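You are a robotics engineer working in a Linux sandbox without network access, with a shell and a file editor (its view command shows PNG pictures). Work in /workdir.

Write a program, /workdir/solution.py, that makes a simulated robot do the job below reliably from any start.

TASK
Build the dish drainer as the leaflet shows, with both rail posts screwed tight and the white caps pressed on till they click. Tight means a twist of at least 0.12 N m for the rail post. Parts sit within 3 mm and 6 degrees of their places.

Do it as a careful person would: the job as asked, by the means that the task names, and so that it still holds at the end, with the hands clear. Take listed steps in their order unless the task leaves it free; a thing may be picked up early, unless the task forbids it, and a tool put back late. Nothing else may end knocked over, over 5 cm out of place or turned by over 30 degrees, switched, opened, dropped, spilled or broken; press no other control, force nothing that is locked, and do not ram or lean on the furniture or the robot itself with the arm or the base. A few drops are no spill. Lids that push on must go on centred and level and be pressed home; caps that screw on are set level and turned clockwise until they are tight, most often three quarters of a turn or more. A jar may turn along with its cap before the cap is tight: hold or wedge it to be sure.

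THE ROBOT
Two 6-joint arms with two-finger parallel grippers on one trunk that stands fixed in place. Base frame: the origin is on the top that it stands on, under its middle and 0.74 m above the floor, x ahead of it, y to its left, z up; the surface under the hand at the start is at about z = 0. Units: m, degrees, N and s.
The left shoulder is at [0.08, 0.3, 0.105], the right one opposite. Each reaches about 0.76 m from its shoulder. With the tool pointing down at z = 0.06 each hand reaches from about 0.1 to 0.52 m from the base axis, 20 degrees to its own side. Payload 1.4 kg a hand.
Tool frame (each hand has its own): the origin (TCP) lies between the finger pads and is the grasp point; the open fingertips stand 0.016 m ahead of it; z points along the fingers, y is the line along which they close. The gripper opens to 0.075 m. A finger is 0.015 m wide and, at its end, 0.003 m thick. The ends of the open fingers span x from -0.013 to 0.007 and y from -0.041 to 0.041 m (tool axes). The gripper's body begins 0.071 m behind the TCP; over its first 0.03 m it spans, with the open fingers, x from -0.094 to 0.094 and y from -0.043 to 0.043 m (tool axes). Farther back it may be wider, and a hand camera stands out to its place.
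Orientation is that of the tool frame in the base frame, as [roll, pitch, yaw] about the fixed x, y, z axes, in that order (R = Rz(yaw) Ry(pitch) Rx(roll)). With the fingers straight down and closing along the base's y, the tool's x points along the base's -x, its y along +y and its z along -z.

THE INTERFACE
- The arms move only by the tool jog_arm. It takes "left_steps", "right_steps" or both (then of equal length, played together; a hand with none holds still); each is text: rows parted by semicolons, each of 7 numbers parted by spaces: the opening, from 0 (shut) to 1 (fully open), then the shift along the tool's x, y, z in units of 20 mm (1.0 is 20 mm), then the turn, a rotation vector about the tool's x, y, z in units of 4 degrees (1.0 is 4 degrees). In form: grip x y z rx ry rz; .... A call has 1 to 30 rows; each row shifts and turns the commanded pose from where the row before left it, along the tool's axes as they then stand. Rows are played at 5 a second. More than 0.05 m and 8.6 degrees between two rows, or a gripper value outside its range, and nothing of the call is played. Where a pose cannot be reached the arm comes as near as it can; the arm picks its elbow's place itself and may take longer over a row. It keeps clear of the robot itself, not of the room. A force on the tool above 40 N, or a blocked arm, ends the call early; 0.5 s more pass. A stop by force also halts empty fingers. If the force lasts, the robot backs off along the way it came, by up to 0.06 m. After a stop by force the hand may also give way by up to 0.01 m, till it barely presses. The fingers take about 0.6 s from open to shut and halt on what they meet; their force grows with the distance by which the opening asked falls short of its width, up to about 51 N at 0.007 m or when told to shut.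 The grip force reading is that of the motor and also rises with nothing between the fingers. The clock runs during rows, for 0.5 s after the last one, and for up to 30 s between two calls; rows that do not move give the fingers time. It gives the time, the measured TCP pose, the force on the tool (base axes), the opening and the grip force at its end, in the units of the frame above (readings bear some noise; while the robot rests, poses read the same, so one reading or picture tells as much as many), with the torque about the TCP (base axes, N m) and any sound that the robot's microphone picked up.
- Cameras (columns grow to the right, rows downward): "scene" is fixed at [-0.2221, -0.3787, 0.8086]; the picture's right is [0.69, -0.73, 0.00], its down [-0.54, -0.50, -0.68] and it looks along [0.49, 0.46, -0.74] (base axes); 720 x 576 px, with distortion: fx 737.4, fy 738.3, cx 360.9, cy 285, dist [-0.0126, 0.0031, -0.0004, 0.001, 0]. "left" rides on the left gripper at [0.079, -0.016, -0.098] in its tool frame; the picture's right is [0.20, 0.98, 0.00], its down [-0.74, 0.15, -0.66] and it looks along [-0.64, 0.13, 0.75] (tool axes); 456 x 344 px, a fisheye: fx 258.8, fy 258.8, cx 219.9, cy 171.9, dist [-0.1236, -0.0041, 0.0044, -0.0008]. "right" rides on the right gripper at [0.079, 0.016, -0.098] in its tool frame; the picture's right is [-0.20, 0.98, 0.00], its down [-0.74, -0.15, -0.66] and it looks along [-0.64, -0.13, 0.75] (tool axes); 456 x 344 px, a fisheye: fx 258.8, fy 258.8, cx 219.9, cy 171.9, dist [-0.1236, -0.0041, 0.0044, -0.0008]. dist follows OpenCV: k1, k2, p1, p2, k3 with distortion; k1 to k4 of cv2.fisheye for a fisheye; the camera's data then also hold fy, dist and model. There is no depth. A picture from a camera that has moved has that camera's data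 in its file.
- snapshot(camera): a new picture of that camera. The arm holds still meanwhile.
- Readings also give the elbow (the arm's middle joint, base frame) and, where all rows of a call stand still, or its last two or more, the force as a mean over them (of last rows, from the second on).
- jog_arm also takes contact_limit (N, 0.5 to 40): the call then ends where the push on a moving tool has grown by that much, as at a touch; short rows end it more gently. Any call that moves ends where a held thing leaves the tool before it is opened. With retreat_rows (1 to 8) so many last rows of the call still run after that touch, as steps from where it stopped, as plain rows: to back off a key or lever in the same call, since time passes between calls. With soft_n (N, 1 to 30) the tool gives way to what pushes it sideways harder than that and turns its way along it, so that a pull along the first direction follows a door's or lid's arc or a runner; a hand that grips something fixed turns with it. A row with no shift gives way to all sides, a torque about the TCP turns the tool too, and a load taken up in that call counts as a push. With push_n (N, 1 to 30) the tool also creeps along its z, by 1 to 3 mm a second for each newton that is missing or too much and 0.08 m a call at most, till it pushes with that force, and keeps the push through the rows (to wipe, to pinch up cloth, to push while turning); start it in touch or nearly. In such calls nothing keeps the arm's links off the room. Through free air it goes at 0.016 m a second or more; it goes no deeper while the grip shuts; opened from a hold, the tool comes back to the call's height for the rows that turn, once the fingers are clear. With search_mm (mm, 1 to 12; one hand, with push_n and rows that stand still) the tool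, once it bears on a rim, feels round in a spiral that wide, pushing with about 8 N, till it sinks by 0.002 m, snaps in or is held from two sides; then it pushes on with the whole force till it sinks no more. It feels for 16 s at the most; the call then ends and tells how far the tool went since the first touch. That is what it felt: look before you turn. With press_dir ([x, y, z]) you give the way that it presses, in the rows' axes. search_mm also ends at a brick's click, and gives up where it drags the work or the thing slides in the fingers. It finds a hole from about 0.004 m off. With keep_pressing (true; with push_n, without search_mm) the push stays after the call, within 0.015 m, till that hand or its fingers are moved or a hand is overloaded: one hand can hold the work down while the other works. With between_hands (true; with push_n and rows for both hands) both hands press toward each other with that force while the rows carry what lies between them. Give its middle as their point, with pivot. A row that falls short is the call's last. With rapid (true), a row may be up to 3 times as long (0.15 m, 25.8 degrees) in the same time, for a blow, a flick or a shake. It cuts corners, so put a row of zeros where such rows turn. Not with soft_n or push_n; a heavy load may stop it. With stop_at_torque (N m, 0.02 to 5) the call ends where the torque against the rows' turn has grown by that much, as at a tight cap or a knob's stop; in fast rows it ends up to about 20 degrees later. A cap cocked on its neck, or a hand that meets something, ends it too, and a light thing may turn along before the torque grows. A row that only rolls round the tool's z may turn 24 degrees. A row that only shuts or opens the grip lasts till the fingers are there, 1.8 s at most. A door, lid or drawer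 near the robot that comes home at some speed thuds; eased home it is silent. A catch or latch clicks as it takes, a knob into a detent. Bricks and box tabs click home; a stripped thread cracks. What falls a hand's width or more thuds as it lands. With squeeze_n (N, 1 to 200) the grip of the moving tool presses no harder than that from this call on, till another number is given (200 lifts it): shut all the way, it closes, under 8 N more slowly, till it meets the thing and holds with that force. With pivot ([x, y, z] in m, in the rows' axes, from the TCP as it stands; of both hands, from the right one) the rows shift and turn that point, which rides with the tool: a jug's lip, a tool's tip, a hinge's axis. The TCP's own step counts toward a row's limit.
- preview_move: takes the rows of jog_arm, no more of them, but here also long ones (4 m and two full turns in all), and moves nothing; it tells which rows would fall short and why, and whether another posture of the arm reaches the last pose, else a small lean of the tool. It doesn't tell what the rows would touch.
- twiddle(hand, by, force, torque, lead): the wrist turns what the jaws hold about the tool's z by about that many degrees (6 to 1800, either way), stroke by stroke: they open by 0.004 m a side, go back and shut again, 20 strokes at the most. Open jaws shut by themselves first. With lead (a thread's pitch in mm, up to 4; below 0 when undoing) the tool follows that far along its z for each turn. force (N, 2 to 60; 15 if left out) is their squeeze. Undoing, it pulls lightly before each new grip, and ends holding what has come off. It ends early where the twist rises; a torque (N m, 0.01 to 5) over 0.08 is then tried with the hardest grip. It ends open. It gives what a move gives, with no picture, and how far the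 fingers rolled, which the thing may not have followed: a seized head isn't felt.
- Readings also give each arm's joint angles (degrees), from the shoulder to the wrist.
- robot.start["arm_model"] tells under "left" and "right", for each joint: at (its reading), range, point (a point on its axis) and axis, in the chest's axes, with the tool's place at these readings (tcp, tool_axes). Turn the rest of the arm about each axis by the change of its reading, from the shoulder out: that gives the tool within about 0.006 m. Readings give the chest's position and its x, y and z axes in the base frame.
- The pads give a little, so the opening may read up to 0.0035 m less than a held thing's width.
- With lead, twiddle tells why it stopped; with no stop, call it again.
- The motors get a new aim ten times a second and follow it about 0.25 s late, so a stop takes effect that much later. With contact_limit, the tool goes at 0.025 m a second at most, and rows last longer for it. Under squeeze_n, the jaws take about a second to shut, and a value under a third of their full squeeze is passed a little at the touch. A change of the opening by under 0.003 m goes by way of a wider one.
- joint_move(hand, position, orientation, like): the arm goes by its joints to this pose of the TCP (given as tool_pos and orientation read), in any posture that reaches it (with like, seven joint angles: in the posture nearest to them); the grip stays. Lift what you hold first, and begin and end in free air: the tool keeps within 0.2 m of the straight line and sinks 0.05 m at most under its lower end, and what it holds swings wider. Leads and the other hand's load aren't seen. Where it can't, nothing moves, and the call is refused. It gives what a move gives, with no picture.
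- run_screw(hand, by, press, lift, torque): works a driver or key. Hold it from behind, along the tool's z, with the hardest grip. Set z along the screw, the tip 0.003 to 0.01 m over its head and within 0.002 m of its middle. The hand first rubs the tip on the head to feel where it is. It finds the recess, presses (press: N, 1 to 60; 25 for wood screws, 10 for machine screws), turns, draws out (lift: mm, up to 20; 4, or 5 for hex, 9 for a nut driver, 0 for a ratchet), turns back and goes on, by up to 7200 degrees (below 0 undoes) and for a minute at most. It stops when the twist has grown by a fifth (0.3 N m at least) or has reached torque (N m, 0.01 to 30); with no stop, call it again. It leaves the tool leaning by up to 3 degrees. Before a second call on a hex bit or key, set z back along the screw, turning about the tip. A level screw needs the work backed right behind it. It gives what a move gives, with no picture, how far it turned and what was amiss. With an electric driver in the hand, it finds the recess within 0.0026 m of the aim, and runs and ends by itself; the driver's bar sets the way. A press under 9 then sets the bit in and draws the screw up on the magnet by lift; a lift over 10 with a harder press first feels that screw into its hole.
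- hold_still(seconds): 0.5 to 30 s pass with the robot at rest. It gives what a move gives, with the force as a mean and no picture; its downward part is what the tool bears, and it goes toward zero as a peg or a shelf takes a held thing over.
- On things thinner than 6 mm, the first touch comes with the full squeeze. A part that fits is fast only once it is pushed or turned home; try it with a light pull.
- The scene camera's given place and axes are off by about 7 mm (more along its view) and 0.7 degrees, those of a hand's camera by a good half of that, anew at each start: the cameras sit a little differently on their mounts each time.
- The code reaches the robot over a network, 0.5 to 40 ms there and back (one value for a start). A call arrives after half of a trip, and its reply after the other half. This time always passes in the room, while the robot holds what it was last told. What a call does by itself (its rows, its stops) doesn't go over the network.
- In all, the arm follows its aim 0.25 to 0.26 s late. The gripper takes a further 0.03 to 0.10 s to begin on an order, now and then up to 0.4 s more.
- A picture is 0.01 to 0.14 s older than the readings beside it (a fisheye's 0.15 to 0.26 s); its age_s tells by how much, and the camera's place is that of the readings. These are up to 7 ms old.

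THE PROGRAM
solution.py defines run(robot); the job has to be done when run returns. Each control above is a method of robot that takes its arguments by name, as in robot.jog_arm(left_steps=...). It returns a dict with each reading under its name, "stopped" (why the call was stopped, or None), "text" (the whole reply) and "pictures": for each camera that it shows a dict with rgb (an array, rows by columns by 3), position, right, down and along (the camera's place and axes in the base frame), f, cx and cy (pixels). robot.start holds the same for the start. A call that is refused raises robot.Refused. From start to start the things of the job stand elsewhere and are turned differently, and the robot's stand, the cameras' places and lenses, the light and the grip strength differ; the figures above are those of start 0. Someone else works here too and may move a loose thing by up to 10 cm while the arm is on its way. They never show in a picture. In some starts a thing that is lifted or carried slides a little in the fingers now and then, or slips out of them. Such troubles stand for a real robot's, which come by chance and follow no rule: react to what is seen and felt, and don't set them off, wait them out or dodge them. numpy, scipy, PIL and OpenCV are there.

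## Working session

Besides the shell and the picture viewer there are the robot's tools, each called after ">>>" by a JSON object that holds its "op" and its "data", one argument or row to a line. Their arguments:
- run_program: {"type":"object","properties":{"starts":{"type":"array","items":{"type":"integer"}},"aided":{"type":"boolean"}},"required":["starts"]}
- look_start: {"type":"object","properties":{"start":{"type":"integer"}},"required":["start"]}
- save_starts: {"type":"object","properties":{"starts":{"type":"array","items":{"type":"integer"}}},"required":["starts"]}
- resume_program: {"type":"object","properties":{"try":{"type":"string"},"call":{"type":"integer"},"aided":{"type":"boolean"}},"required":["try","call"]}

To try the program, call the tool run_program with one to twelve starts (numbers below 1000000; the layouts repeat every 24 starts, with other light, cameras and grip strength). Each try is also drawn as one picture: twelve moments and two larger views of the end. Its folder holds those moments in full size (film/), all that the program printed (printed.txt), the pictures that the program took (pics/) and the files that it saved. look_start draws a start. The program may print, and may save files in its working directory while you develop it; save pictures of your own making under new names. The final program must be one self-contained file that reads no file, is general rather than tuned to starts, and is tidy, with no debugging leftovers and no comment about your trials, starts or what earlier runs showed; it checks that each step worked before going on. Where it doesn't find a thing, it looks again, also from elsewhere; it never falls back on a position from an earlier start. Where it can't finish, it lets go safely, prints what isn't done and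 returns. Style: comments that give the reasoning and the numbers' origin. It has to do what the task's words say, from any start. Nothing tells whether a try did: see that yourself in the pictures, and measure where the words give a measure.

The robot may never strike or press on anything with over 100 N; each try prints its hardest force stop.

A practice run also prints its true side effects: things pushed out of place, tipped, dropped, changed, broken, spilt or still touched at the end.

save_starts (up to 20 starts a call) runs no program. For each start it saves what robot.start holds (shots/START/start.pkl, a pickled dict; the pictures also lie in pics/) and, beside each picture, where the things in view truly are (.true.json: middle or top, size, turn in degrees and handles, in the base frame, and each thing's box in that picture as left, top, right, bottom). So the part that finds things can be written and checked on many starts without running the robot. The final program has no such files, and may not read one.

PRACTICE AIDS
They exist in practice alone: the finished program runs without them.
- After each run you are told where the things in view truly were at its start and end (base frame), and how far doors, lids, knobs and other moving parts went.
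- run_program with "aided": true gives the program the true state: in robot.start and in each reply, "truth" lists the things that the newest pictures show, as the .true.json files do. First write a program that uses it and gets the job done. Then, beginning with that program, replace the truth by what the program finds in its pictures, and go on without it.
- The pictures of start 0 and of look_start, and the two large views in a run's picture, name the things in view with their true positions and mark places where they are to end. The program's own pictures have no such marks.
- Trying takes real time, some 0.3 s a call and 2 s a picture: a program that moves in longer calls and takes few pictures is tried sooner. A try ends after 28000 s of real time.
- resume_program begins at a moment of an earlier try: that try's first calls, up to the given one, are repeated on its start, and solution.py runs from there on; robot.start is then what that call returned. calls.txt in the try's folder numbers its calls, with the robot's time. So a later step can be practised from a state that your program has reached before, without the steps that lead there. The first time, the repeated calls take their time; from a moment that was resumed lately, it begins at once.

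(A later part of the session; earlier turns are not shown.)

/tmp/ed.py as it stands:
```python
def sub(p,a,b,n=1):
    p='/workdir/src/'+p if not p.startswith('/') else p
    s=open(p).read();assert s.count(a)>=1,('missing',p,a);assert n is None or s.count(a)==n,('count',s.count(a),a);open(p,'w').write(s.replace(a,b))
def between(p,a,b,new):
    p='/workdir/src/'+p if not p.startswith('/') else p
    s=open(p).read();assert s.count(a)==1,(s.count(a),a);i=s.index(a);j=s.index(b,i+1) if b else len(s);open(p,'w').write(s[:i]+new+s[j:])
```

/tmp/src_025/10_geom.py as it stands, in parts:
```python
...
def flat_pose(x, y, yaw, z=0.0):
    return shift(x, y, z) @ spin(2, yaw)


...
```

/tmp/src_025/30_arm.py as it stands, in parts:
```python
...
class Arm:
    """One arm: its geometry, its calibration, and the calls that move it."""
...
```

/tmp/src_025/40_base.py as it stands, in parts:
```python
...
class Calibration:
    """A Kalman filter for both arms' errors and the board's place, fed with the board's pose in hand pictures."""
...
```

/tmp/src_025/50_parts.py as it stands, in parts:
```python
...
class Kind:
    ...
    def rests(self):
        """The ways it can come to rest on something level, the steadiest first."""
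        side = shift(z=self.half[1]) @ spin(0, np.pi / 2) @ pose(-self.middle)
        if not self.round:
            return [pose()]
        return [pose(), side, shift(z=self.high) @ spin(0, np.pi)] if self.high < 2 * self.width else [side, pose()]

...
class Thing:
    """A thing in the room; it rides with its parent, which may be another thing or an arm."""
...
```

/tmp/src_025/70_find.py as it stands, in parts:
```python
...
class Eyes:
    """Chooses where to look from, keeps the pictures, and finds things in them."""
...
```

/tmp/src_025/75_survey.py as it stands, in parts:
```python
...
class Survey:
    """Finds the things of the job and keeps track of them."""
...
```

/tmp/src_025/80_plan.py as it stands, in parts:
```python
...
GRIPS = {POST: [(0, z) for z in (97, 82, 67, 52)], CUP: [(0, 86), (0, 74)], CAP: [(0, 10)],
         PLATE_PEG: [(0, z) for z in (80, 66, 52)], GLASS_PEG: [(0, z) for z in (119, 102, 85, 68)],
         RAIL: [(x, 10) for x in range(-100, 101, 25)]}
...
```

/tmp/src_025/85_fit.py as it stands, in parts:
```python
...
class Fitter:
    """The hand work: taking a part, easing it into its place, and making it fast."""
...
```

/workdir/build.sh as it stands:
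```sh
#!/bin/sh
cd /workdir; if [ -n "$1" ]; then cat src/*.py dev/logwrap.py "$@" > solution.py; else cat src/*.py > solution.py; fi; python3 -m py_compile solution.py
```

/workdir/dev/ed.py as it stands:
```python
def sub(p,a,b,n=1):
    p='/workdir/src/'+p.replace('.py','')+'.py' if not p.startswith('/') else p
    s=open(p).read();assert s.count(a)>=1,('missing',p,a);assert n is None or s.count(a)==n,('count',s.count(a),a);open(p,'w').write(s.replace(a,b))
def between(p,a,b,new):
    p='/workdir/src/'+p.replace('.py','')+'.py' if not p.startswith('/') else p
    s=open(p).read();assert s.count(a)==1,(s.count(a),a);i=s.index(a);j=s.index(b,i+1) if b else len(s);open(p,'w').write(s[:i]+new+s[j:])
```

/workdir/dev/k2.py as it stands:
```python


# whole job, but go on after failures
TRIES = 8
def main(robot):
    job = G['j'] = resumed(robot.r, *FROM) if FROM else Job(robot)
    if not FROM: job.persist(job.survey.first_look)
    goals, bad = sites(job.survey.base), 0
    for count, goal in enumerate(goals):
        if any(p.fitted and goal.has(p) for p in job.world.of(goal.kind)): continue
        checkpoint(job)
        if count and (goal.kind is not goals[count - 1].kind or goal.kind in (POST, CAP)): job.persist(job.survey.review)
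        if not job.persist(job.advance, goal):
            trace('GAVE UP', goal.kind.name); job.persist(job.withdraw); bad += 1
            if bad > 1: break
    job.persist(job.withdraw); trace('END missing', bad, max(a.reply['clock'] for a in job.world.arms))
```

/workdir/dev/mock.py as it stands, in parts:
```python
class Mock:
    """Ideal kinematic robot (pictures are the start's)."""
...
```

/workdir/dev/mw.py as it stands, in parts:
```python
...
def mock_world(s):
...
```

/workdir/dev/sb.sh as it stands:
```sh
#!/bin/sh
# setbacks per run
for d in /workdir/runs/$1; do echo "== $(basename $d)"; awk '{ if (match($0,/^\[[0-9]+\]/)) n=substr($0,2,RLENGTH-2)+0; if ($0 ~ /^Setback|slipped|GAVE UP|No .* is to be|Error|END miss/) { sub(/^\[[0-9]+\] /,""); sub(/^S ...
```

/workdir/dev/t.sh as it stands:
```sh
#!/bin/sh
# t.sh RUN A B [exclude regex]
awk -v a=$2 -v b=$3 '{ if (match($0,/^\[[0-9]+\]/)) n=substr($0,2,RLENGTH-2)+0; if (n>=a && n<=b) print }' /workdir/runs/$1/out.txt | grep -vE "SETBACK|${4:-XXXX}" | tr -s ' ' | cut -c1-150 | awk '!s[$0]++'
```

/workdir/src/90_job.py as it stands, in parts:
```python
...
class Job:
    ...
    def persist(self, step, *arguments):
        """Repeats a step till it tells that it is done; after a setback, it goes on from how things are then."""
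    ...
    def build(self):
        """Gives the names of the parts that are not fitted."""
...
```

>>> {"op": "run_program", "data": {
  "starts": [0,1,2,4,5,6,7,10,12,17,19,22],
  "aided": true
}}

```text
start 0: the program ran to its end; ended at 148 s after 64 calls; force stops 0; side effects: dd post0 is still touched; picture: runs/025_start0/film.png
truly, at the start (base frame, m): drainer base middle [0.385, 0.076, 0.014], turned -91.0 degrees; plate peg middle [0.253, 0.38, 0.054], turned -83.0 degrees; plate peg middle [0.298, 0.385, 0.054], turned -83.0 degrees; plate peg middle [0.343, 0.391, 0.054], turned -83.0 degrees; plate peg middle [0.387, 0.397, 0.054], turned -83.0 degrees; plate peg middle [0.432, 0.403, 0.054], turned -83.0 degrees; plate peg middle [0.26, 0.326, 0.054], turned -83.0 degrees; plate peg middle [0.305, 0.332, 0.054], turned -83.0 degrees; plate peg middle [0.349, 0.338, 0.054], turned -83.0 degrees; plate peg middle [0.394, 0.343, 0.054], turned -83.0 degrees; plate peg middle [0.439, 0.349, 0.054], turned -83.0 degrees; glass peg middle [0.34, -0.137, 0.074], turned -110.0 degrees; glass peg middle [0.387, -0.154, 0.074], turned -110.0 degrees; glass peg middle [0.434, -0.171, 0.074], turned -110.0 degrees; cloth rail middle [0.245, 0.108, 0.008], turned -92.0 degrees; cutlery cup middle [0.045, -0.093, 0.05], turned 99.0 degrees
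truly, at the end (base frame, m): drainer base middle [0.385, 0.076, 0.014], turned -91.0 degrees; plate peg middle [0.253, 0.38, 0.054], turned -83.0 degrees; plate peg middle [0.298, 0.385, 0.054], turned -83.0 degrees; plate peg middle [0.343, 0.391, 0.054], turned -83.0 degrees; plate peg middle [0.387, 0.397, 0.054], turned -83.0 degrees; plate peg middle [0.432, 0.403, 0.054], turned -83.0 degrees; plate peg middle [0.26, 0.326, 0.054], turned -83.0 degrees; plate peg middle [0.305, 0.332, 0.054], turned -83.0 degrees; plate peg middle [0.349, 0.338, 0.054], turned -83.0 degrees; plate peg middle [0.394, 0.343, 0.054], turned -83.0 degrees; plate peg middle [0.439, 0.349, 0.054], turned -83.0 degrees; glass peg middle [0.34, -0.137, 0.074], turned -110.0 degrees; glass peg middle [0.387, -0.154, 0.074], turned -110.0 degrees; glass peg middle [0.434, -0.171, 0.074], turned -110.0 degrees; cloth rail middle [0.245, 0.108, 0.008], turned -92.0 degrees; cutlery cup middle [0.045, -0.093, 0.05], turned 99.0 degrees

start 1: the program ran to its end; ended at 574 s after 260 calls; force stops 0; side effects: dd rail is still touched; picture: runs/025_start1/film.png
truly, at the start (base frame, m): drainer base middle [0.372, 0.199, 0.014], turned -85.0 degrees; plate peg middle [0.248, 0.473, 0.054], turned -89.0 degrees; plate peg middle [0.293, 0.474, 0.054], turned -89.0 degrees; plate peg middle [0.338, 0.475, 0.054], turned -89.0 degrees; plate peg middle [0.383, 0.476, 0.054], turned -89.0 degrees; plate peg middle [0.428, 0.477, 0.054], turned -89.0 degrees; plate peg middle [0.249, 0.419, 0.054], turned -89.0 degrees; plate peg middle [0.294, 0.42, 0.054], turned -89.0 degrees; plate peg middle [0.339, 0.421, 0.054], turned -89.0 degrees; plate peg middle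 [0.384, 0.422, 0.054], turned -89.0 degrees; plate peg middle [0.429, 0.423, 0.054], turned -89.0 degrees; glass peg middle [0.325, -0.023, 0.074], turned -88.0 degrees; glass peg middle [0.375, -0.021, 0.074], turned -88.0 degrees; glass peg middle [0.424, -0.019, 0.074], turned -88.0 degrees; cloth rail middle [0.202, 0.26, 0.008], turned -77.0 degrees; cutlery cup middle [0.206, -0.058, 0.05], turned -136.0 degrees
truly, at the end (base frame, m): drainer base middle [0.371, 0.199, 0.014], turned -85.0 degrees; plate peg middle [0.338, 0.475, 0.054], turned -89.0 degrees; plate peg middle [0.383, 0.476, 0.054], turned -89.0 degrees; plate peg middle [0.428, 0.477, 0.054], turned -89.0 degrees; plate peg middle [0.294, 0.42, 0.054], turned -89.0 degrees; plate peg middle [0.339, 0.421, 0.054], turned -89.0 degrees; plate peg middle [0.384, 0.422, 0.054], turned -89.0 degrees; plate peg middle [0.429, 0.423, 0.054], turned -89.0 degrees; glass peg middle [0.324, -0.023, 0.074], turned -88.0 degrees; glass peg middle [0.374, -0.021, 0.074], turned -88.0 degrees; glass peg middle [0.424, -0.019, 0.074], turned -88.0 degrees; cloth rail middle [0.435, 0.24, 0.152], turned -85.0 degrees; cutlery cup middle [0.206, -0.058, 0.05], turned -136.0 degrees; peg cap middle [0.033, 0.117, 0.011], turned -140.0 degrees; peg cap middle [0.536, -0.094, 0.011], turned -104.0 degrees; peg cap middle [0.122, 0.079, 0.011], turned -115.0 degrees

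start 2: the program ran to its end; ended at 571 s after 254 calls; force stops 0; side effects: dd rail is still touched; picture: runs/025_start2/film.png
truly, at the start (base frame, m): drainer base middle [0.363, 0.114, 0.014], turned -92.0 degrees; plate peg middle [0.248, 0.403, 0.054], turned -99.0 degrees; plate peg middle [0.293, 0.396, 0.054], turned -99.0 degrees; plate peg middle [0.337, 0.389, 0.054], turned -99.0 degrees; plate peg middle [0.382, 0.382, 0.054], turned -99.0 degrees; plate peg middle [0.426, 0.375, 0.054], turned -99.0 degrees; plate peg middle [0.24, 0.35, 0.054], turned -99.0 degrees; plate peg middle [0.284, 0.343, 0.054], turned -99.0 degrees; plate peg middle [0.329, 0.336, 0.054], turned -99.0 degrees; plate peg middle [0.373, 0.328, 0.054], turned -99.0 degrees; plate peg middle [0.413, 0.317, 0.054], turned -98.0 degrees; glass peg middle [0.265, -0.13, 0.074], turned -92.0 degrees; glass peg middle [0.315, -0.132, 0.074], turned -92.0 degrees; glass peg middle [0.365, -0.133, 0.074], turned -92.0 degrees; cloth rail middle [0.225, 0.046, 0.008], turned -96.0 degrees; cutlery cup middle [0.16, -0.125, 0.05], turned -3.0 degrees
truly, at the end (base frame, m): drainer base middle [0.36, 0.116, 0.014], turned -92.0 degrees; plate peg middle [0.248, 0.403, 0.054], turned -99.0 degrees; plate peg middle [0.293, 0.396, 0.054], turned -99.0 degrees; plate peg middle [0.337, 0.389, 0.054], turned -99.0 degrees; plate peg middle [0.382, 0.382, 0.054], turned -99.0 degrees; plate peg middle [0.426, 0.375, 0.054], turned -99.0 degrees; plate peg middle [0.24, 0.35, 0.054], turned -99.0 degrees; plate peg middle [0.284, 0.343, 0.054], turned -99.0 degrees; plate peg middle [0.329, 0.336, 0.054], turned -99.0 degrees; plate peg middle [0.373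, 0.328, 0.054], turned -99.0 degrees; plate peg middle [0.413, 0.317, 0.054], turned -98.0 degrees; glass peg middle [0.265, -0.13, 0.074], turned -92.0 degrees; glass peg middle [0.315, -0.132, 0.074], turned -92.0 degrees; glass peg middle [0.365, -0.133, 0.074], turned -92.0 degrees; cloth rail middle [0.429, 0.15, 0.158], turned -92.0 degrees; cutlery cup middle [0.16, -0.125, 0.05], turned -3.0 degrees

start 4: the program ran to its end; ended at 138 s after 63 calls; force stops 0; side effects: dd post1 is still touched; picture: runs/025_start4/film.png
truly, at the start (base frame, m): drainer base middle [0.366, 0.061, 0.014], turned -97.0 degrees; plate peg middle [0.216, 0.336, 0.054], turned -80.0 degrees; plate peg middle [0.26, 0.344, 0.054], turned -80.0 degrees; plate peg middle [0.304, 0.352, 0.054], turned -80.0 degrees; plate peg middle [0.349, 0.36, 0.054], turned -80.0 degrees; plate peg middle [0.393, 0.368, 0.054], turned -80.0 degrees; plate peg middle [0.225, 0.283, 0.054], turned -80.0 degrees; plate peg middle [0.27, 0.291, 0.054], turned -80.0 degrees; plate peg middle [0.314, 0.299, 0.054], turned -80.0 degrees; plate peg middle [0.358, 0.307, 0.054], turned -80.0 degrees; plate peg middle [0.403, 0.315, 0.054], turned -80.0 degrees; glass peg middle [0.339, -0.232, 0.074], turned -91.0 degrees; glass peg middle [0.389, -0.232, 0.074], turned -91.0 degrees; glass peg middle [0.439, -0.233, 0.074], turned -91.0 degrees; cloth rail middle [0.144, 0.107, 0.008], turned -74.0 degrees; cutlery cup middle [0.266, -0.194, 0.05], turned 6.0 degrees
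truly, at the end (base frame, m): drainer base middle [0.366, 0.061, 0.014], turned -97.0 degrees; plate peg middle [0.216, 0.336, 0.054], turned -80.0 degrees; plate peg middle [0.26, 0.344, 0.054], turned -80.0 degrees; plate peg middle [0.304, 0.352, 0.054], turned -80.0 degrees; plate peg middle [0.349, 0.36, 0.054], turned -80.0 degrees; plate peg middle [0.393, 0.368, 0.054], turned -80.0 degrees; plate peg middle [0.225, 0.283, 0.054], turned -80.0 degrees; plate peg middle [0.27, 0.291, 0.054], turned -80.0 degrees; plate peg middle [0.314, 0.299, 0.054], turned -80.0 degrees; plate peg middle [0.358, 0.307, 0.054], turned -80.0 degrees; plate peg middle [0.403, 0.315, 0.054], turned -80.0 degrees; glass peg middle [0.339, -0.232, 0.074], turned -91.0 degrees; glass peg middle [0.389, -0.232, 0.074], turned -91.0 degrees; glass peg middle [0.439, -0.233, 0.074], turned -91.0 degrees; cloth rail middle [0.144, 0.107, 0.008], turned -74.0 degrees; cutlery cup middle [0.266, -0.194, 0.05], turned 6.0 degrees

start 5: the program ran to its end; ended at 135 s after 60 calls; force stops 0; side effects: dd post0 is still touched; picture: runs/025_start5/film.png
truly, at the start (base frame, m): drainer base middle [0.381, 0.094, 0.014], turned -88.0 degrees; plate peg middle [0.287, 0.418, 0.054], turned -99.0 degrees; plate peg middle [0.332, 0.412, 0.054], turned -99.0 degrees; plate peg middle [0.376, 0.405, 0.054], turned -99.0 degrees; plate peg middle [0.421, 0.398, 0.054], turned -99.0 degrees; plate peg middle [0.465, 0.392, 0.054], turned -99.0 degrees; plate peg middle [0.279, 0.365, 0.054], turned -99.0 degrees; plate peg middle [0.324, 0.358, 0.054], turned -99.0 degrees; plate peg middle [0.368, 0.352, 0.054], turned -99.0 degrees; plate peg middle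 [0.413, 0.345, 0.054], turned -99.0 degrees; plate peg middle [0.457, 0.338, 0.054], turned -99.0 degrees; glass peg middle [0.275, -0.143, 0.074], turned -86.0 degrees; glass peg middle [0.325, -0.14, 0.074], turned -86.0 degrees; glass peg middle [0.375, -0.137, 0.074], turned -86.0 degrees; cloth rail middle [0.232, 0.147, 0.008], turned -82.0 degrees; cutlery cup middle [0.131, -0.02, 0.05], turned -81.0 degrees
truly, at the end (base frame, m): drainer base middle [0.381, 0.094, 0.014], turned -88.0 degrees; plate peg middle [0.287, 0.418, 0.054], turned -99.0 degrees; plate peg middle [0.332, 0.412, 0.054], turned -99.0 degrees; plate peg middle [0.376, 0.405, 0.054], turned -99.0 degrees; plate peg middle [0.421, 0.398, 0.054], turned -99.0 degrees; plate peg middle [0.465, 0.392, 0.054], turned -99.0 degrees; plate peg middle [0.279, 0.365, 0.054], turned -99.0 degrees; plate peg middle [0.324, 0.358, 0.054], turned -99.0 degrees; plate peg middle [0.368, 0.352, 0.054], turned -99.0 degrees; plate peg middle [0.413, 0.345, 0.054], turned -99.0 degrees; plate peg middle [0.457, 0.338, 0.054], turned -99.0 degrees; glass peg middle [0.275, -0.143, 0.074], turned -86.0 degrees; glass peg middle [0.325, -0.14, 0.074], turned -86.0 degrees; glass peg middle [0.375, -0.137, 0.074], turned -86.0 degrees; cloth rail middle [0.232, 0.147, 0.008], turned -82.0 degrees; cutlery cup middle [0.131, -0.02, 0.05], turned -81.0 degrees

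start 6: the program ran to its end; ended at 550 s after 247 calls; force stops 0; side effects: dd rail is still touched; picture: runs/025_start6/film.png
truly, at the start (base frame, m): drainer base middle [0.333, 0.087, 0.014], turned -90.0 degrees; plate peg middle [0.28, 0.403, 0.054], turned -91.0 degrees; plate peg middle [0.325, 0.401, 0.054], turned -91.0 degrees; plate peg middle [0.37, 0.4, 0.054], turned -91.0 degrees; plate peg middle [0.415, 0.399, 0.054], turned -91.0 degrees; plate peg middle [0.279, 0.349, 0.054], turned -91.0 degrees; plate peg middle [0.324, 0.348, 0.054], turned -91.0 degrees; plate peg middle [0.369, 0.346, 0.054], turned -91.0 degrees; plate peg middle [0.414, 0.345, 0.054], turned -91.0 degrees; plate peg middle [0.459, 0.344, 0.054], turned -91.0 degrees; glass peg middle [0.289, -0.116, 0.074], turned -90.0 degrees; glass peg middle [0.339, -0.116, 0.074], turned -90.0 degrees; glass peg middle [0.389, -0.116, 0.074], turned -90.0 degrees; cloth rail middle [0.083, 0.189, 0.008], turned 170.0 degrees; cutlery cup middle [0.185, -0.22, 0.05], turned -166.0 degrees; peg cap middle [0.451, -0.153, 0.011], turned -173.0 degrees
truly, at the end (base frame, m): drainer base middle [0.328, 0.089, 0.014], turned -90.0 degrees; plate peg middle [0.28, 0.403, 0.054], turned -91.0 degrees; plate peg middle [0.325, 0.401, 0.054], turned -91.0 degrees; plate peg middle [0.37, 0.4, 0.054], turned -91.0 degrees; plate peg middle [0.415, 0.399, 0.054], turned -91.0 degrees; plate peg middle [0.46, 0.398, 0.054], turned -91.0 degrees; plate peg middle [0.279, 0.349, 0.054], turned -91.0 degrees; plate peg middle [0.324, 0.348, 0.054], turned -91.0 degrees; plate peg middle [0.369, 0.346, 0.054], turned -91.0 degrees; plate peg middle [0.414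, 0.345, 0.054], turned -91.0 degrees; glass peg middle [0.289, -0.116, 0.074], turned -90.0 degrees; glass peg middle [0.339, -0.116, 0.074], turned -90.0 degrees; glass peg middle [0.389, -0.116, 0.074], turned -90.0 degrees; cloth rail middle [0.396, 0.124, 0.155], turned -90.0 degrees; cutlery cup middle [0.185, -0.22, 0.05], turned -166.0 degrees; peg cap middle [0.451, -0.153, 0.011], turned -173.0 degrees

start 7: the program ran to its end; ended at 136 s after 61 calls; force stops 0; side effects: dd post1 is still touched; picture: runs/025_start7/film.png
truly, at the start (base frame, m): drainer base middle [0.37, 0.111, 0.014], turned -93.0 degrees; plate peg middle [0.225, 0.407, 0.054], turned -102.0 degrees; plate peg middle [0.269, 0.398, 0.054], turned -102.0 degrees; plate peg middle [0.313, 0.389, 0.054], turned -102.0 degrees; plate peg middle [0.357, 0.379, 0.054], turned -102.0 degrees; plate peg middle [0.17, 0.363, 0.054], turned -102.0 degrees; plate peg middle [0.214, 0.354, 0.054], turned -102.0 degrees; plate peg middle [0.258, 0.345, 0.054], turned -102.0 degrees; plate peg middle [0.302, 0.336, 0.054], turned -102.0 degrees; plate peg middle [0.346, 0.327, 0.054], turned -102.0 degrees; glass peg middle [0.283, -0.154, 0.074], turned -60.0 degrees; glass peg middle [0.327, -0.129, 0.074], turned -60.0 degrees; glass peg middle [0.37, -0.104, 0.074], turned -60.0 degrees; cloth rail middle [0.236, 0.12, 0.008], turned -95.0 degrees; cutlery cup middle [0.095, 0.101, 0.05], turned 141.0 degrees; peg cap middle [0.495, -0.177, 0.011], turned 50.0 degrees
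truly, at the end (base frame, m): drainer base middle [0.37, 0.111, 0.014], turned -93.0 degrees; plate peg middle [0.181, 0.416, 0.054], turned -102.0 degrees; plate peg middle [0.225, 0.407, 0.054], turned -102.0 degrees; plate peg middle [0.269, 0.398, 0.054], turned -102.0 degrees; plate peg middle [0.313, 0.389, 0.054], turned -102.0 degrees; plate peg middle [0.357, 0.379, 0.054], turned -102.0 degrees; plate peg middle [0.17, 0.363, 0.054], turned -102.0 degrees; plate peg middle [0.214, 0.354, 0.054], turned -102.0 degrees; plate peg middle [0.258, 0.345, 0.054], turned -102.0 degrees; plate peg middle [0.302, 0.336, 0.054], turned -102.0 degrees; plate peg middle [0.346, 0.327, 0.054], turned -102.0 degrees; glass peg middle [0.283, -0.154, 0.074], turned -60.0 degrees; glass peg middle [0.327, -0.129, 0.074], turned -60.0 degrees; glass peg middle [0.37, -0.105, 0.074], turned -60.0 degrees; cloth rail middle [0.236, 0.12, 0.008], turned -95.0 degrees; cutlery cup middle [0.095, 0.101, 0.05], turned 141.0 degrees

start 10: the program ran to its end; ended at 640 s after 299 calls; force stops 0; side effects: dd rail is still touched; picture: runs/025_start10/film.png
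truly, at the start (base frame, m): drainer base middle [0.372, 0.217, 0.014], turned -89.0 degrees; plate peg middle [0.282, 0.502, 0.054], turned -82.0 degrees; plate peg middle [0.327, 0.508, 0.054], turned -82.0 degrees; plate peg middle [0.371, 0.514, 0.054], turned -82.0 degrees; plate peg middle [0.416, 0.521, 0.054], turned -82.0 degrees; plate peg middle [0.46, 0.527, 0.054], turned -82.0 degrees; plate peg middle [0.289, 0.449, 0.054], turned -82.0 degrees; plate peg middle [0.334, 0.455, 0.054], turned -82.0 degrees; plate peg middle [0.379, 0.461, 0.054], turned -82.0 degrees; plate peg middle [0.423, 0.467, 0.054], turned -82.0 degrees; plate peg middle [0.468, 0.473, 0.054], turned -82.0 degrees; glass peg middle [0.235, -0.061, 0.074], turned -82.0 degrees; glass peg middle [0.285, -0.053, 0.074], turned -82.0 degrees; glass peg middle [0.334, -0.046, 0.074], turned -82.0 degrees; cloth rail middle [0.181, 0.272, 0.008], turned -84.0 degrees; cutlery cup middle [0.142, -0.032, 0.05], turned 16.0 degrees
truly, at the end (base frame, m): drainer base middle [0.371, 0.214, 0.014], turned -91.0 degrees; plate peg middle [0.282, 0.502, 0.054], turned -82.0 degrees; plate peg middle [0.327, 0.508, 0.054], turned -82.0 degrees; plate peg middle [0.371, 0.514, 0.054], turned -82.0 degrees; plate peg middle [0.416, 0.521, 0.054], turned -82.0 degrees; plate peg middle [0.46, 0.527, 0.054], turned -82.0 degrees; plate peg middle [0.289, 0.449, 0.054], turned -82.0 degrees; plate peg middle [0.334, 0.455, 0.054], turned -82.0 degrees; plate peg middle [0.379, 0.461, 0.054], turned -82.0 degrees; plate peg middle [0.423, 0.467, 0.054], turned -82.0 degrees; plate peg middle [0.468, 0.473, 0.054], turned -82.0 degrees; glass peg middle [0.235, -0.061, 0.074], turned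 -82.0 degrees; glass peg middle [0.285, -0.053, 0.074], turned -82.0 degrees; glass peg middle [0.334, -0.046, 0.074], turned -82.0 degrees; cloth rail middle [0.439, 0.248, 0.161], turned -91.0 degrees; cutlery cup middle [0.142, -0.032, 0.05], turned 16.0 degrees

start 12: the program ran to its end; ended at 127 s after 59 calls; force stops 0; side effects: dd post0 is still touched; picture: runs/025_start12/film.png
truly, at the start (base frame, m): drainer base middle [0.358, 0.082, 0.014], turned -91.0 degrees; plate peg middle [0.335, 0.427, 0.054], turned -98.0 degrees; plate peg middle [0.379, 0.421, 0.054], turned -98.0 degrees; plate peg middle [0.424, 0.415, 0.054], turned -98.0 degrees; plate peg middle [0.468, 0.409, 0.054], turned -98.0 degrees; plate peg middle [0.513, 0.403, 0.054], turned -98.0 degrees; plate peg middle [0.327, 0.374, 0.054], turned -98.0 degrees; plate peg middle [0.372, 0.368, 0.054], turned -98.0 degrees; plate peg middle [0.416, 0.362, 0.054], turned -98.0 degrees; plate peg middle [0.461, 0.355, 0.054], turned -98.0 degrees; plate peg middle [0.506, 0.349, 0.054], turned -98.0 degrees; glass peg middle [0.326, -0.157, 0.074], turned -89.0 degrees; glass peg middle [0.376, -0.157, 0.074], turned -89.0 degrees; glass peg middle [0.426, -0.156, 0.074], turned -89.0 degrees; cloth rail middle [0.202, 0.177, 0.008], turned 103.0 degrees; cutlery cup middle [0.115, -0.108, 0.05], turned -171.0 degrees
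truly, at the end (base frame, m): drainer base middle [0.358, 0.082, 0.014], turned -91.0 degrees; plate peg middle [0.335, 0.427, 0.054], turned -98.0 degrees; plate peg middle [0.379, 0.421, 0.054], turned -98.0 degrees; plate peg middle [0.424, 0.415, 0.054], turned -98.0 degrees; plate peg middle [0.468, 0.409, 0.054], turned -98.0 degrees; plate peg middle [0.513, 0.403, 0.054], turned -98.0 degrees; plate peg middle [0.327, 0.374, 0.054], turned -98.0 degrees; plate peg middle [0.372, 0.368, 0.054], turned -98.0 degrees; plate peg middle [0.416, 0.362, 0.054], turned -98.0 degrees; plate peg middle [0.461, 0.355, 0.054], turned -98.0 degrees; plate peg middle [0.506, 0.349, 0.054], turned -98.0 degrees; glass peg middle [0.326, -0.157, 0.074], turned -89.0 degrees; glass peg middle [0.376, -0.157, 0.074], turned -89.0 degrees; glass peg middle [0.426, -0.156, 0.074], turned -89.0 degrees; cloth rail middle [0.202, 0.177, 0.008], turned 103.0 degrees; cutlery cup middle [0.115, -0.108, 0.05], turned -171.0 degrees

start 17: the program ran to its end; ended at 132 s after 61 calls; force stops 0; side effects: dd post0 is still touched; picture: runs/025_start17/film.png
truly, at the start (base frame, m): drainer base middle [0.355, 0.082, 0.014], turned -87.0 degrees; plate peg middle [0.194, 0.354, 0.054], turned -93.0 degrees; plate peg middle [0.239, 0.351, 0.054], turned -93.0 degrees; plate peg middle [0.284, 0.349, 0.054], turned -93.0 degrees; plate peg middle [0.329, 0.347, 0.054], turned -93.0 degrees; plate peg middle [0.373, 0.345, 0.054], turned -93.0 degrees; plate peg middle [0.191, 0.3, 0.054], turned -93.0 degrees; plate peg middle [0.236, 0.298, 0.054], turned -93.0 degrees; plate peg middle [0.281, 0.295, 0.054], turned -93.0 degrees; plate peg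 middle [0.326, 0.293, 0.054], turned -93.0 degrees; plate peg middle [0.371, 0.291, 0.054], turned -93.0 degrees; glass peg middle [0.372, -0.164, 0.074], turned -81.0 degrees; glass peg middle [0.421, -0.157, 0.074], turned -81.0 degrees; glass peg middle [0.47, -0.149, 0.074], turned -81.0 degrees; cloth rail middle [0.176, 0.433, 0.008], turned -6.0 degrees; cutlery cup middle [0.058, -0.109, 0.05], turned 159.0 degrees
truly, at the end (base frame, m): drainer base middle [0.355, 0.082, 0.014], turned -87.0 degrees; plate peg middle [0.194, 0.354, 0.054], turned -93.0 degrees; plate peg middle [0.239, 0.351, 0.054], turned -93.0 degrees; plate peg middle [0.284, 0.349, 0.054], turned -93.0 degrees; plate peg middle [0.329, 0.347, 0.054], turned -93.0 degrees; plate peg middle [0.373, 0.345, 0.054], turned -93.0 degrees; plate peg middle [0.191, 0.3, 0.054], turned -93.0 degrees; plate peg middle [0.236, 0.298, 0.054], turned -93.0 degrees; plate peg middle [0.281, 0.295, 0.054], turned -93.0 degrees; plate peg middle [0.326, 0.293, 0.054], turned -93.0 degrees; plate peg middle [0.371, 0.291, 0.054], turned -93.0 degrees; glass peg middle [0.372, -0.164, 0.074], turned -81.0 degrees; glass peg middle [0.421, -0.157, 0.074], turned -81.0 degrees; glass peg middle [0.47, -0.149, 0.074], turned -81.0 degrees; cloth rail middle [0.176, 0.433, 0.008], turned -6.0 degrees; cutlery cup middle [0.058, -0.109, 0.05], turned 159.0 degrees

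start 19: the program ran to its end; ended at 139 s after 64 calls; force stops 0; side effects: dd post0 is still touched; picture: runs/025_start19/film.png
truly, at the start (base frame, m): drainer base middle [0.344, 0.115, 0.014], turned -85.0 degrees; plate peg middle [0.241, 0.374, 0.054], turned -81.0 degrees; plate peg middle [0.286, 0.381, 0.054], turned -81.0 degrees; plate peg middle [0.33, 0.388, 0.054], turned -81.0 degrees; plate peg middle [0.375, 0.395, 0.054], turned -81.0 degrees; plate peg middle [0.419, 0.401, 0.054], turned -81.0 degrees; plate peg middle [0.25, 0.321, 0.054], turned -81.0 degrees; plate peg middle [0.294, 0.327, 0.054], turned -81.0 degrees; plate peg middle [0.339, 0.334, 0.054], turned -81.0 degrees; plate peg middle [0.383, 0.341, 0.054], turned -81.0 degrees; plate peg middle [0.427, 0.348, 0.054], turned -81.0 degrees; glass peg middle [0.428, -0.133, 0.074], turned -127.0 degrees; glass peg middle [0.468, -0.162, 0.074], turned -127.0 degrees; cloth rail middle [0.207, 0.085, 0.008], turned -88.0 degrees; cutlery cup middle [0.193, -0.142, 0.05], turned -136.0 degrees; peg cap middle [0.242, -0.226, 0.011], turned 32.0 degrees
truly, at the end (base frame, m): drainer base middle [0.344, 0.115, 0.014], turned -85.0 degrees; plate peg middle [0.241, 0.374, 0.054], turned -81.0 degrees; plate peg middle [0.286, 0.381, 0.054], turned -81.0 degrees; plate peg middle [0.33, 0.388, 0.054], turned -81.0 degrees; plate peg middle [0.375, 0.395, 0.054], turned -81.0 degrees; plate peg middle [0.419, 0.401, 0.054], turned -81.0 degrees; plate peg middle [0.25, 0.321, 0.054], turned -81.0 degrees; plate peg middle [0.294, 0.327, 0.054], turned -81.0 degrees; plate peg middle [0.339, 0.334, 0.054], turned -81.0 degrees; plate peg middle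 [0.383, 0.341, 0.054], turned -81.0 degrees; plate peg middle [0.427, 0.348, 0.054], turned -81.0 degrees; glass peg middle [0.428, -0.133, 0.074], turned -127.0 degrees; glass peg middle [0.468, -0.162, 0.074], turned -127.0 degrees; glass peg middle [0.508, -0.192, 0.074], turned -127.0 degrees; cloth rail middle [0.207, 0.085, 0.008], turned -88.0 degrees; cutlery cup middle [0.193, -0.142, 0.05], turned -136.0 degrees

start 22: the program ran to its end; ended at 573 s after 264 calls; force stops 0; side effects: dd rail is still touched; picture: runs/025_start22/film.png
truly, at the start (base frame, m): drainer base middle [0.373, 0.025, 0.014], turned 87.0 degrees; plate peg middle [0.185, 0.336, 0.054], turned -73.0 degrees; plate peg middle [0.228, 0.349, 0.054], turned -73.0 degrees; plate peg middle [0.271, 0.362, 0.054], turned -73.0 degrees; plate peg middle [0.314, 0.376, 0.054], turned -73.0 degrees; plate peg middle [0.357, 0.389, 0.054], turned -73.0 degrees; plate peg middle [0.2, 0.284, 0.054], turned -73.0 degrees; plate peg middle [0.243, 0.298, 0.054], turned -73.0 degrees; plate peg middle [0.286, 0.311, 0.054], turned -73.0 degrees; plate peg middle [0.329, 0.324, 0.054], turned -73.0 degrees; plate peg middle [0.372, 0.337, 0.054], turned -73.0 degrees; glass peg middle [0.315, -0.191, 0.074], turned -102.0 degrees; glass peg middle [0.364, -0.201, 0.074], turned -102.0 degrees; glass peg middle [0.413, -0.212, 0.074], turned -102.0 degrees; cloth rail middle [0.239, 0.1, 0.008], turned -84.0 degrees; cutlery cup middle [0.143, -0.114, 0.05], turned 140.0 degrees
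truly, at the end (base frame, m): drainer base middle [0.368, 0.027, 0.014], turned 87.0 degrees; plate peg middle [0.185, 0.336, 0.054], turned -73.0 degrees; plate peg middle [0.228, 0.349, 0.054], turned -73.0 degrees; plate peg middle [0.271, 0.362, 0.054], turned -73.0 degrees; plate peg middle [0.314, 0.376, 0.054], turned -73.0 degrees; plate peg middle [0.357, 0.389, 0.054], turned -73.0 degrees; plate peg middle [0.2, 0.284, 0.054], turned -73.0 degrees; plate peg middle [0.243, 0.298, 0.054], turned -73.0 degrees; plate peg middle [0.286, 0.311, 0.054], turned -73.0 degrees; plate peg middle [0.329, 0.324, 0.054], turned -73.0 degrees; plate peg middle [0.372, 0.337, 0.054], turned -73.0 degrees; glass peg middle [0.315, -0.191, 0.074], turned -102.0 degrees; glass peg middle [0.364, -0.201, 0.074], turned -102.0 degrees; glass peg middle [0.413, -0.212, 0.074], turned -102.0 degrees; cloth rail middle [0.298, -0.003, 0.155], turned -93.0 degrees; cutlery cup middle [0.143, -0.114, 0.05], turned 140.0 degrees
```

```bash
cd /workdir; for r in 0 1 10; do tail -n 22 runs/025_start$r/out.txt | grep -v settle| tr -s ' ' | cut -c1-170; done; dev/sb.sh '025_*'
```

```text
[57] offer side -1 (-5, 0) give [-6.16 0.25 5.84] [11.61 10.01] lever 96.12
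[62] end [-3.69 0.41 -2.78] [11.72 -0.02] [-0.77 0.55 1.8 ]
[63] end [ 0.6 0.47 -7.74] [12.02 -0.04] [-7.12 -0.22 -0.6 ]
[64] end [ 2.29 -1.03 -13.11] [-0.18 0.06] [6.19 0.66 3.9 ]
Traceback (most recent call last):
 File "solution.py", line 2081, in advance
 fitter.place(arm, carry.site)
 ~~~~~~~~~~~~^^^^^^^^^^^^^^^^^
 File "solution.py", line 1951, in place
 if not any(self.offer(arm, site, landing) and fasten(arm, site) for landing in LANDINGS):
 ~~~^^^^^^^^^^^^^^^^^^^^^^^^^^^^^^^^^^^^^^^^^^^^^^^^^^^^^^^^^^^^^^^^^^^^^^^^^^^^^^
 File "solution.py", line 1951, in <genexpr>
 if not any(self.offer(arm, site, landing) and fasten(arm, site) for landing in LANDINGS):
 ~~~~~~^^^^^^^^^^^
 File "solution.py", line 1911, in press
 forces = np.outer(np.r_[np.linspace(4, push, 4), push, push, push, push / 2], -EZ) + rounds
 ~~~~~~~~~~~~~~~~~~~~~~~~~~~~~~~~~~~~~~~~~~~~~~~~~~~~~~~~~~~~~~~~~~~~~~~~~~^~~~~~~~
ValueError: operands could not be broadcast together with shapes (8,3) (9,3) 
real 173 cpu 13
[254] offer side 1 (-8, 0) give [ 2.37 -0.57 3.57] [6.95 5.08] lever 51.09
[258] end [-8.66 -0.17 -0.61] [-10.01 0.02] [ 5.4 -0.22 3.4 ]
[259] end [ 1.7 0.58 -7.66] [-8.88 -0.26] [-7.17 -0.41 -2.8 ]
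[260] end [ -0.46 -0.2 -18.72] [ 1.07 -0.16] [ 3.99 -1.29 1.7 ]
Traceback (most recent call last):
 File "solution.py", line 2081, in advance
 fitter.place(arm, carry.site)
 ~~~~~~~~~~~~^^^^^^^^^^^^^^^^^
 File "solution.py", line 1951, in place
 if not any(self.offer(arm, site, landing) and fasten(arm, site) for landing in LANDINGS):
 ~~~^^^^^^^^^^^^^^^^^^^^^^^^^^^^^^^^^^^^^^^^^^^^^^^^^^^^^^^^^^^^^^^^^^^^^^^^^^^^^^
 File "solution.py", line 1951, in <genexpr>
 if not any(self.offer(arm, site, landing) and fasten(arm, site) for landing in LANDINGS):
 ~~~~~~^^^^^^^^^^^
 File "solution.py", line 1911, in press
 forces = np.outer(np.r_[np.linspace(4, push, 4), push, push, push, push / 2], -EZ) + rounds
 ~~~~~~~~~~~~~~~~~~~~~~~~~~~~~~~~~~~~~~~~~~~~~~~~~~~~~~~~~~~~~~~~~~~~~~~~~~^~~~~~~~
ValueError: operands could not be broadcast together with shapes (8,3) (9,3) 
real 747 cpu 20
[294] held 0.78 [ 0.62 -2.23 0.02] [ 0. 0.01 -0.65]
[294] offer side -1 (-5, 0) give [ 1.11 -0.38 2.87] [5.08 3.71] lever 102.06
[297] end [-3.23 -0.09 1.52] [-10.06 -0.01] [2.88 0.78 1. ]
[298] end [ 1.71 1.13 -0.23] [-8.59 -0.5 ] [-6.62 0.61 -0.4 ]
[299] end [ 0.48 1.33 -13.82] [ 1.31 -0.06] [0.49 0.31 0.9 ]
Traceback (most recent call last):
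 File "solution.py", line 2081, in advance
 fitter.place(arm, carry.site)
 ~~~~~~~~~~~~^^^^^^^^^^^^^^^^^
 File "solution.py", line 1951, in place
 if not any(self.offer(arm, site, landing) and fasten(arm, site) for landing in LANDINGS):
 ~~~^^^^^^^^^^^^^^^^^^^^^^^^^^^^^^^^^^^^^^^^^^^^^^^^^^^^^^^^^^^^^^^^^^^^^^^^^^^^^^
 File "solution.py", line 1951, in <genexpr>
 if not any(self.offer(arm, site, landing) and fasten(arm, site) for landing in LANDINGS):
 ~~~~~~^^^^^^^^^^^
 File "solution.py", line 1911, in press
 forces = np.outer(np.r_[np.linspace(4, push, 4), push, push, push, push / 2], -EZ) + rounds
 ~~~~~~~~~~~~~~~~~~~~~~~~~~~~~~~~~~~~~~~~~~~~~~~~~~~~~~~~~~~~~~~~~~~~~~~~~~^~~~~~~~
ValueError: operands could not be broadcast together with shapes (8,3) (9,3) 
real 848 cpu 23
== 025_start0
 ValueError: operands could not be broadcast together with shapes (8,3) 64
== 025_start1
 ValueError: operands could not be broadcast together with shapes (8,3) 260
== 025_start10
 ValueError: operands could not be broadcast together with shapes (8,3) 299
== 025_start12
 ValueError: operands could not be broadcast together with shapes (8,3) 59
== 025_start17
 ValueError: operands could not be broadcast together with shapes (8,3) 61
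== 025_start19
 ValueError: operands could not be broadcast together with shapes (8,3) 64
== 025_start2
 ValueError: operands could not be broadcast together with shapes (8,3) 254
== 025_start22
 ValueError: operands could not be broadcast together with shapes (8,3) 264
== 025_start4
 ValueError: operands could not be broadcast together with shapes (8,3) 63
== 025_start5
 ValueError: operands could not be broadcast together with shapes (8,3) 60
== 025_start6
 ValueError: operands could not be broadcast together with shapes (8,3) 247
== 025_start7
 ValueError: operands could not be broadcast together with shapes (8,3) 61
```

```bash
cd /workdir && python3 - <<'E'
exec(open('/workdir/dev/ed.py').read())
sub('85_fit','np.linspace(4, push, 4), push, push, push, push / 2]','np.linspace(4, push, 4), [push] * 4, push / 2]')
E
cat > dev/smoke.py <<'E'
# whole job on the mock with stubbed vision; argv: start, failure rate
exec(open('/workdir/dev/off.py').read());exec(open('/workdir/dev/mw.py').read())
import io,contextlib
s,rate=int(sys.argv[1]),float(sys.argv[2]);R=np.random.default_rng(s);bad=lambda k=1:R.random()<rate*k
Mock.preview_move=lambda s,**k:dict(text='')
_jm=Mock.joint_move;Mock.joint_move=lambda s,like=None,**k:_jm(s,**k)
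w,base=mock_world(s);robot=w.arms[0].robot;_W=World;World=lambda r:w;un=w.unseen;w.unseen=_W(robot).unseen;Arm.find_mount=lambda *a:1;job=Job(robot);World=_W;w.unseen=un
job.survey.base=base;job.eyes.calibration=Calibration(w.arms,base.pose);job.eyes.grey={a:np.ones(3)*100 for a in w.arms}
_fit=Eyes.fit
def fit(s,t,*a,**k):
    if R.random()<.1: _fit(s,t,*a,**k)
    return t.pose,(0.2 if bad() else .9)
Eyes.fit=fit
_sh=Fitter.see_held
def sh(s,arm,v):
    l=arm.held.local
    if R.random()<.3: _sh(s,arm,v)
    arm.held.local=l
Fitter.see_held=sh;Survey.sight_base=lambda s,v:0 if bad(.3) else 1
Arm.grips=lambda s,k:not bad(.3)
_f=Survey.find
def find(s,kind,views,*a,**k):
    if R.random()<.3: _f(s,kind,views,*a,**k)
    return Thing(kind,flat_pose(*R.uniform([.15,-.2,0],[.22,.2,3]))@kind.rests()[0]) if kind in GRIPS else None
Survey.find=find
for n in('offer','press','start_thread'):
    def mk(f): return lambda *a:(f(*a),not bad(2))[1]
    setattr(Fitter,n,mk(getattr(Fitter,n)))
Fitter.clicked=lambda s:not bad()
_n=Arm.note
def note(s,r): r=_n(s,r);s.twist=.3*(R.random()<.6);return r
Arm.note=note
o=io.StringIO();t=time.time()
try:
    with contextlib.redirect_stdout(o): m=job.build();job.persist(job.withdraw)
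finally:
    open(f'/tmp/smoke{s}.txt','w').write(o.getvalue())
import collections;print(m,robot.st['clock'],len(robot.log),time.time()-t,collections.Counter(l for l in o.getvalue().split('\n') if l.startswith('Setb')))
E
(OMP_NUM_THREADS=1 timeout 500 python3 dev/smoke.py 0 0 > /tmp/o1 2>&1 & OMP_NUM_THREADS=1 timeout 500 python3 dev/smoke.py 9 0.1 > /tmp/o2 2>&1; wait); tail -n 8 /tmp/o1 /tmp/o2; python3 dev/offers.py '025_*'
```

```text
==> /tmp/o1 <==
['cap', 'cap', 'cap'] 860.1999999999978 531 95.48092913627625 Counter({'Setback: the cap cannot be placed as it is held.': 13, 'Setback: no grasp brings the cap to its place.': 11})

==> /tmp/o2 <==
['cap', 'cap'] 1451.2000000000005 828 103.52102947235107 Counter({'Setback: the cap cannot be placed as it is held.': 13, 'Setback: no grasp brings the cap to its place.': 11, 'Setback: the plate peg is not between the fingers.': 2, 'Setback: the rail post is not between the fingers.': 1, 'Setback: the post is not between the fingers.': 1, 'Setback: the cloth rail does not show where it was.': 1, 'Setback: the glass peg is not between the fingers.': 1})
cloth rail push 0 5
cloth rail pull 0 0
rail post push 2 2
rail post pull 7 15
025_start0 57 rail po 26 -1 give -6.16 5.84 11.61 L 96 | -4 0 -3 | 1 0 -8 | 2 -1 -13 | FAIL
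025_start1 246 cloth r 34 1 give 2.36 3.59 6.92 L 50 | -6 -1 1 | 2 0 -0 | 1 -0 -1 | FAIL
025_start10 157 rail po 26 -1 give -5.8 5.44 11.07 L 97 | -9 0 2 | 8 -2 -1 | 9 -3 -3 | FAIL
025_start10 294 cloth r -30 -1 give 1.11 2.87 5.08 L 102 | -3 -0 2 | 2 1 -0 | 0 1 -14 | FAIL
025_start12 53 rail po 26 -1 give -6.75 7.06 10.42 L 94 | -5 -0 -2 | 1 -1 -7 | 2 0 -13 | FAIL
025_start17 55 rail po 26 -1 give -6.5 6.4 10.95 L 93 | -5 -0 -1 | 1 -2 -8 | 3 1 -12 | FAIL
025_start19 58 rail po 26 -1 give -6.41 6.39 11.21 L 96 | -3 -0 -3 | -1 0 -9 | 1 -0 -14 | FAIL
025_start2 247 cloth r 42 1 give 2.04 4.11 6.85 L 15 | -7 0 1 | 2 4 -3 | 1 3 -18 | FAIL
025_start22 249 cloth r 26 -1 give 0.95 2.51 5.73 L 53 | -5 2 3 | 5 -0 2 | 3 -0 -1 | FAIL
025_start4 58 rail po 26 -1 give -6.15 5.8 11.23 L 94 | -4 -1 -3 | 1 -1 -8 | 2 0 -12 | FAIL
025_start5 55 rail po 26 -1 give -6.28 6.35 11.04 L 94 | -6 -1 -0 | 2 1 -7 | 2 -1 -12 | FAIL
025_start6 242 cloth r -22 -1 give 0.87 4.97 6.61 L 50 | -4 -1 3 | 2 2 -3 | 0 1 -15 | FAIL
025_start7 55 rail po 26 -1 give -6.18 6.29 11.11 L 92 | -4 -0 -4 | -0 0 -10 | 1 2 -14 | FAIL
```

```bash
cd /workdir && grep -A8 -m2 "^cap\| cap " /tmp/smoke0.txt | head -5; grep -B8 -m1 "cannot be placed" /tmp/smoke0.txt | cut -c1-150; grep -h "cannot be placed" runs/02[34]_*/out.txt | sort | uniq -c; dev/t.sh 025_start1 238 260 settle; dev/t.sh 025_start22 240 264 settle
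```

```text
   sight cap 0.90 [175.  50.   9.] [0. 0.] [0. 0.]
   sight cap 0.90 [120. -10.   9.] [0. 0.] [0. 0.]
   sight cap 0.90 [ 210. -130.    9.] [0. 0.] [0. 0.]
 rail post right pitch 34.00 cost 3.58 [ 402.77 -213.06   79.5 ] to [452.86   9.81  85.5 ] t 143.20
   sight holder of the posts 0.90 [ 378.43 -177.59   11.  ] [0. 0.] [0. 0.]
 cap right pitch 34.00 cost 3.32 [175.  50.   9.] to [398.86  10.75 142.  ] t 840.30
   sight cap 0.90 [175.  50.   9.] [0. 0.] [0. 0.]
       settle 0 [1.13 3.43 8.26] [ 0.   -0.82 -0.76  0.58 -0.   -0.  ]
       settle 1 [ -2.03  -6.18 -10.44] [ 0.    0.93  0.86 -0.05 -0.   -0.  ]
       settle 2 [1.7  5.16 8.31] [ 0.   -0.73 -0.67 -0.05 -0.   -0.  ]
   at [-7.98 -0.02 -5.43] tips -10.06 [-0.7 -0.1 -0.1]
   gripped 0.00 0.10
 SETBACK
Setback: the cap cannot be placed as it is held.
     31 Setback: the glass peg cannot be placed as it is held.
     13 Setback: the plate peg cannot be placed as it is held.
      1 Setback: the rail post cannot be placed as it is held.
[238] sight cloth rail 0.89 [190.57 252.36 8.9 ] [-0.75 -1.57] [0.02 0.15]
[242] at [0.91 1.41 1.41] tips 0.99 [0.6 1.3 7.1]
[243] gripped 23.20 53.00
[246] base 79 79 4.92 [-0.16 0.31] 0.00
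[246] held 0.79 [ 0.59 -1.2 0.04] [0. 0.03 0.49]
[246] offer side 1 (-5, 0) give [ 2.36 -0.55 3.59] [6.92 5.13] lever 50.40
[249] end [-5.91 -0.53 0.53] [-9.84 -0.02] [ 3.38 -0.34 3.1 ]
[250] end [ 1.83 0.43 -0.02] [-10.09 -0.08] [-6.11 -0.78 -1.1 ]
[251] end [ 1.32 -0.38 -0.89] [-1.61 0.74] [ 4.25 -0.73 9.3 ]
[254] base 79 79 3.04 [-0.74 -0.89] -0.26
[254] held 0.81 [-0.76 -0.26 -0.04] [-0. -0.06 0.46]
[254] offer side 1 (-8, 0) give [ 2.37 -0.57 3.57] [6.95 5.08] lever 51.09
[258] end [-8.66 -0.17 -0.61] [-10.01 0.02] [ 5.4 -0.22 3.4 ]
[259] end [ 1.7 0.58 -7.66] [-8.88 -0.26] [-7.17 -0.41 -2.8 ]
[260] end [ -0.46 -0.2 -18.72] [ 1.07 -0.16] [ 3.99 -1.29 1.7 ]
Traceback (most recent call last):
 File "solution.py", line 2081, in advance
 fitter.place(arm, carry.site)
 ~~~~~~~~~~~~^^^^^^^^^^^^^^^^^
 File "solution.py", line 1951, in place
 if not any(self.offer(arm, site, landing) and fasten(arm, site) for landing in LANDINGS):
 ~~~^^^^^^^^^^^^^^^^^^^^^^^^^^^^^^^^^^^^^^^^^^^^^^^^^^^^^^^^^^^^^^^^^^^^^^^^^^^^^^
 File "solution.py", line 1951, in <genexpr>
 File "solution.py", line 1911, in press
 forces = np.outer(np.r_[np.linspace(4, push, 4), push, push, push, push / 2], -EZ) + rounds
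 ~~~~~~~~~~~~~~~~~~~~~~~~~~~~~~~~~~~~~~~~~~~~~~~~~~~~~~~~~~~~~~~~~~~~~~~~~~^~~~~~~~
ValueError: operands could not be broadcast together with shapes (8,3) (9,3) 
real 747 cpu 20
[240] cloth rail right pitch 26.00 cost 3.57 [240.85 104.82 8.2 ] to [301.52 3. 151. ] t 524.80
[242] sight cloth rail 0.87 [243.86 104.62 8. ] [ 3.01 -0.21] [-0.01 0.2 ]
[245] at [ 1.83 1.56 -0.09] tips 0.28 [0.3 0.1 1.4]
[246] gripped 23.20 54.90
[249] base 60 60 20.90 [ 0.57 -0.03] -0.15
[249] held 0.76 [0.52 0.36 0.12] [-0. 0.12 -1.03]
[249] offer side -1 (-5, 0) give [0.95 0.3 2.51] [5.73 6.49] lever 53.69
[252] end [-4.89 1.57 3.12] [-9.99 -0.26] [3.37 4.11 2.6 ]
[253] end [ 5.01 -0.34 1.84] [-9.72 0.69] [-5.1 -3.26 -2.9 ]
[254] end [ 2.67 -0.1 -0.51] [-0.14 -0.33] [-1.13 -2.34 0.7 ]
[257] base 72 72 1.97 [-0.88 0.84] -0.14
[257] held 0.85 [ 2.96 -0.64 0.32] [-0. 0.13 1.02]
[257] offer side -1 (-8, 0) give [0.9 0.26 2.5 ] [5.68 6.48] lever 50.66
[262] end [-7.18 1.29 0.23] [-9.87 0.15] [2.38 3.58 2. ]
[263] end [ 4.07 0.7 -3.76] [-9.38 0.81] [-5.85 -4.4 -3.1 ]
[264] end [ 1.85 0.5 -16.03] [0.32 0.75] [ 1.05 1.64 -0.1 ]
Traceback (most recent call last):
 File "solution.py", line 2081, in advance
 fitter.place(arm, carry.site)
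 ~~~~~~~~~~~~^^^^^^^^^^^^^^^^^
 File "solution.py", line 1951, in place
 if not any(self.offer(arm, site, landing) and fasten(arm, site) for landing in LANDINGS):
 ~~~^^^^^^^^^^^^^^^^^^^^^^^^^^^^^^^^^^^^^^^^^^^^^^^^^^^^^^^^^^^^^^^^^^^^^^^^^^^^^^
 File "solution.py", line 1951, in <genexpr>
 File "solution.py", line 1911, in press
 forces = np.outer(np.r_[np.linspace(4, push, 4), push, push, push, push / 2], -EZ) + rounds
 ~~~~~~~~~~~~~~~~~~~~~~~~~~~~~~~~~~~~~~~~~~~~~~~~~~~~~~~~~~~~~~~~~~~~~~~~~~^~~~~~~~
ValueError: operands could not be broadcast together with shapes (8,3) (9,3) 
real 751 cpu 21
```

```bash
cd /workdir && ./build.sh dev/k2.py; rm -rf /tmp/src_025; cp -r src /tmp/src_026
```

```text
(no output)
```

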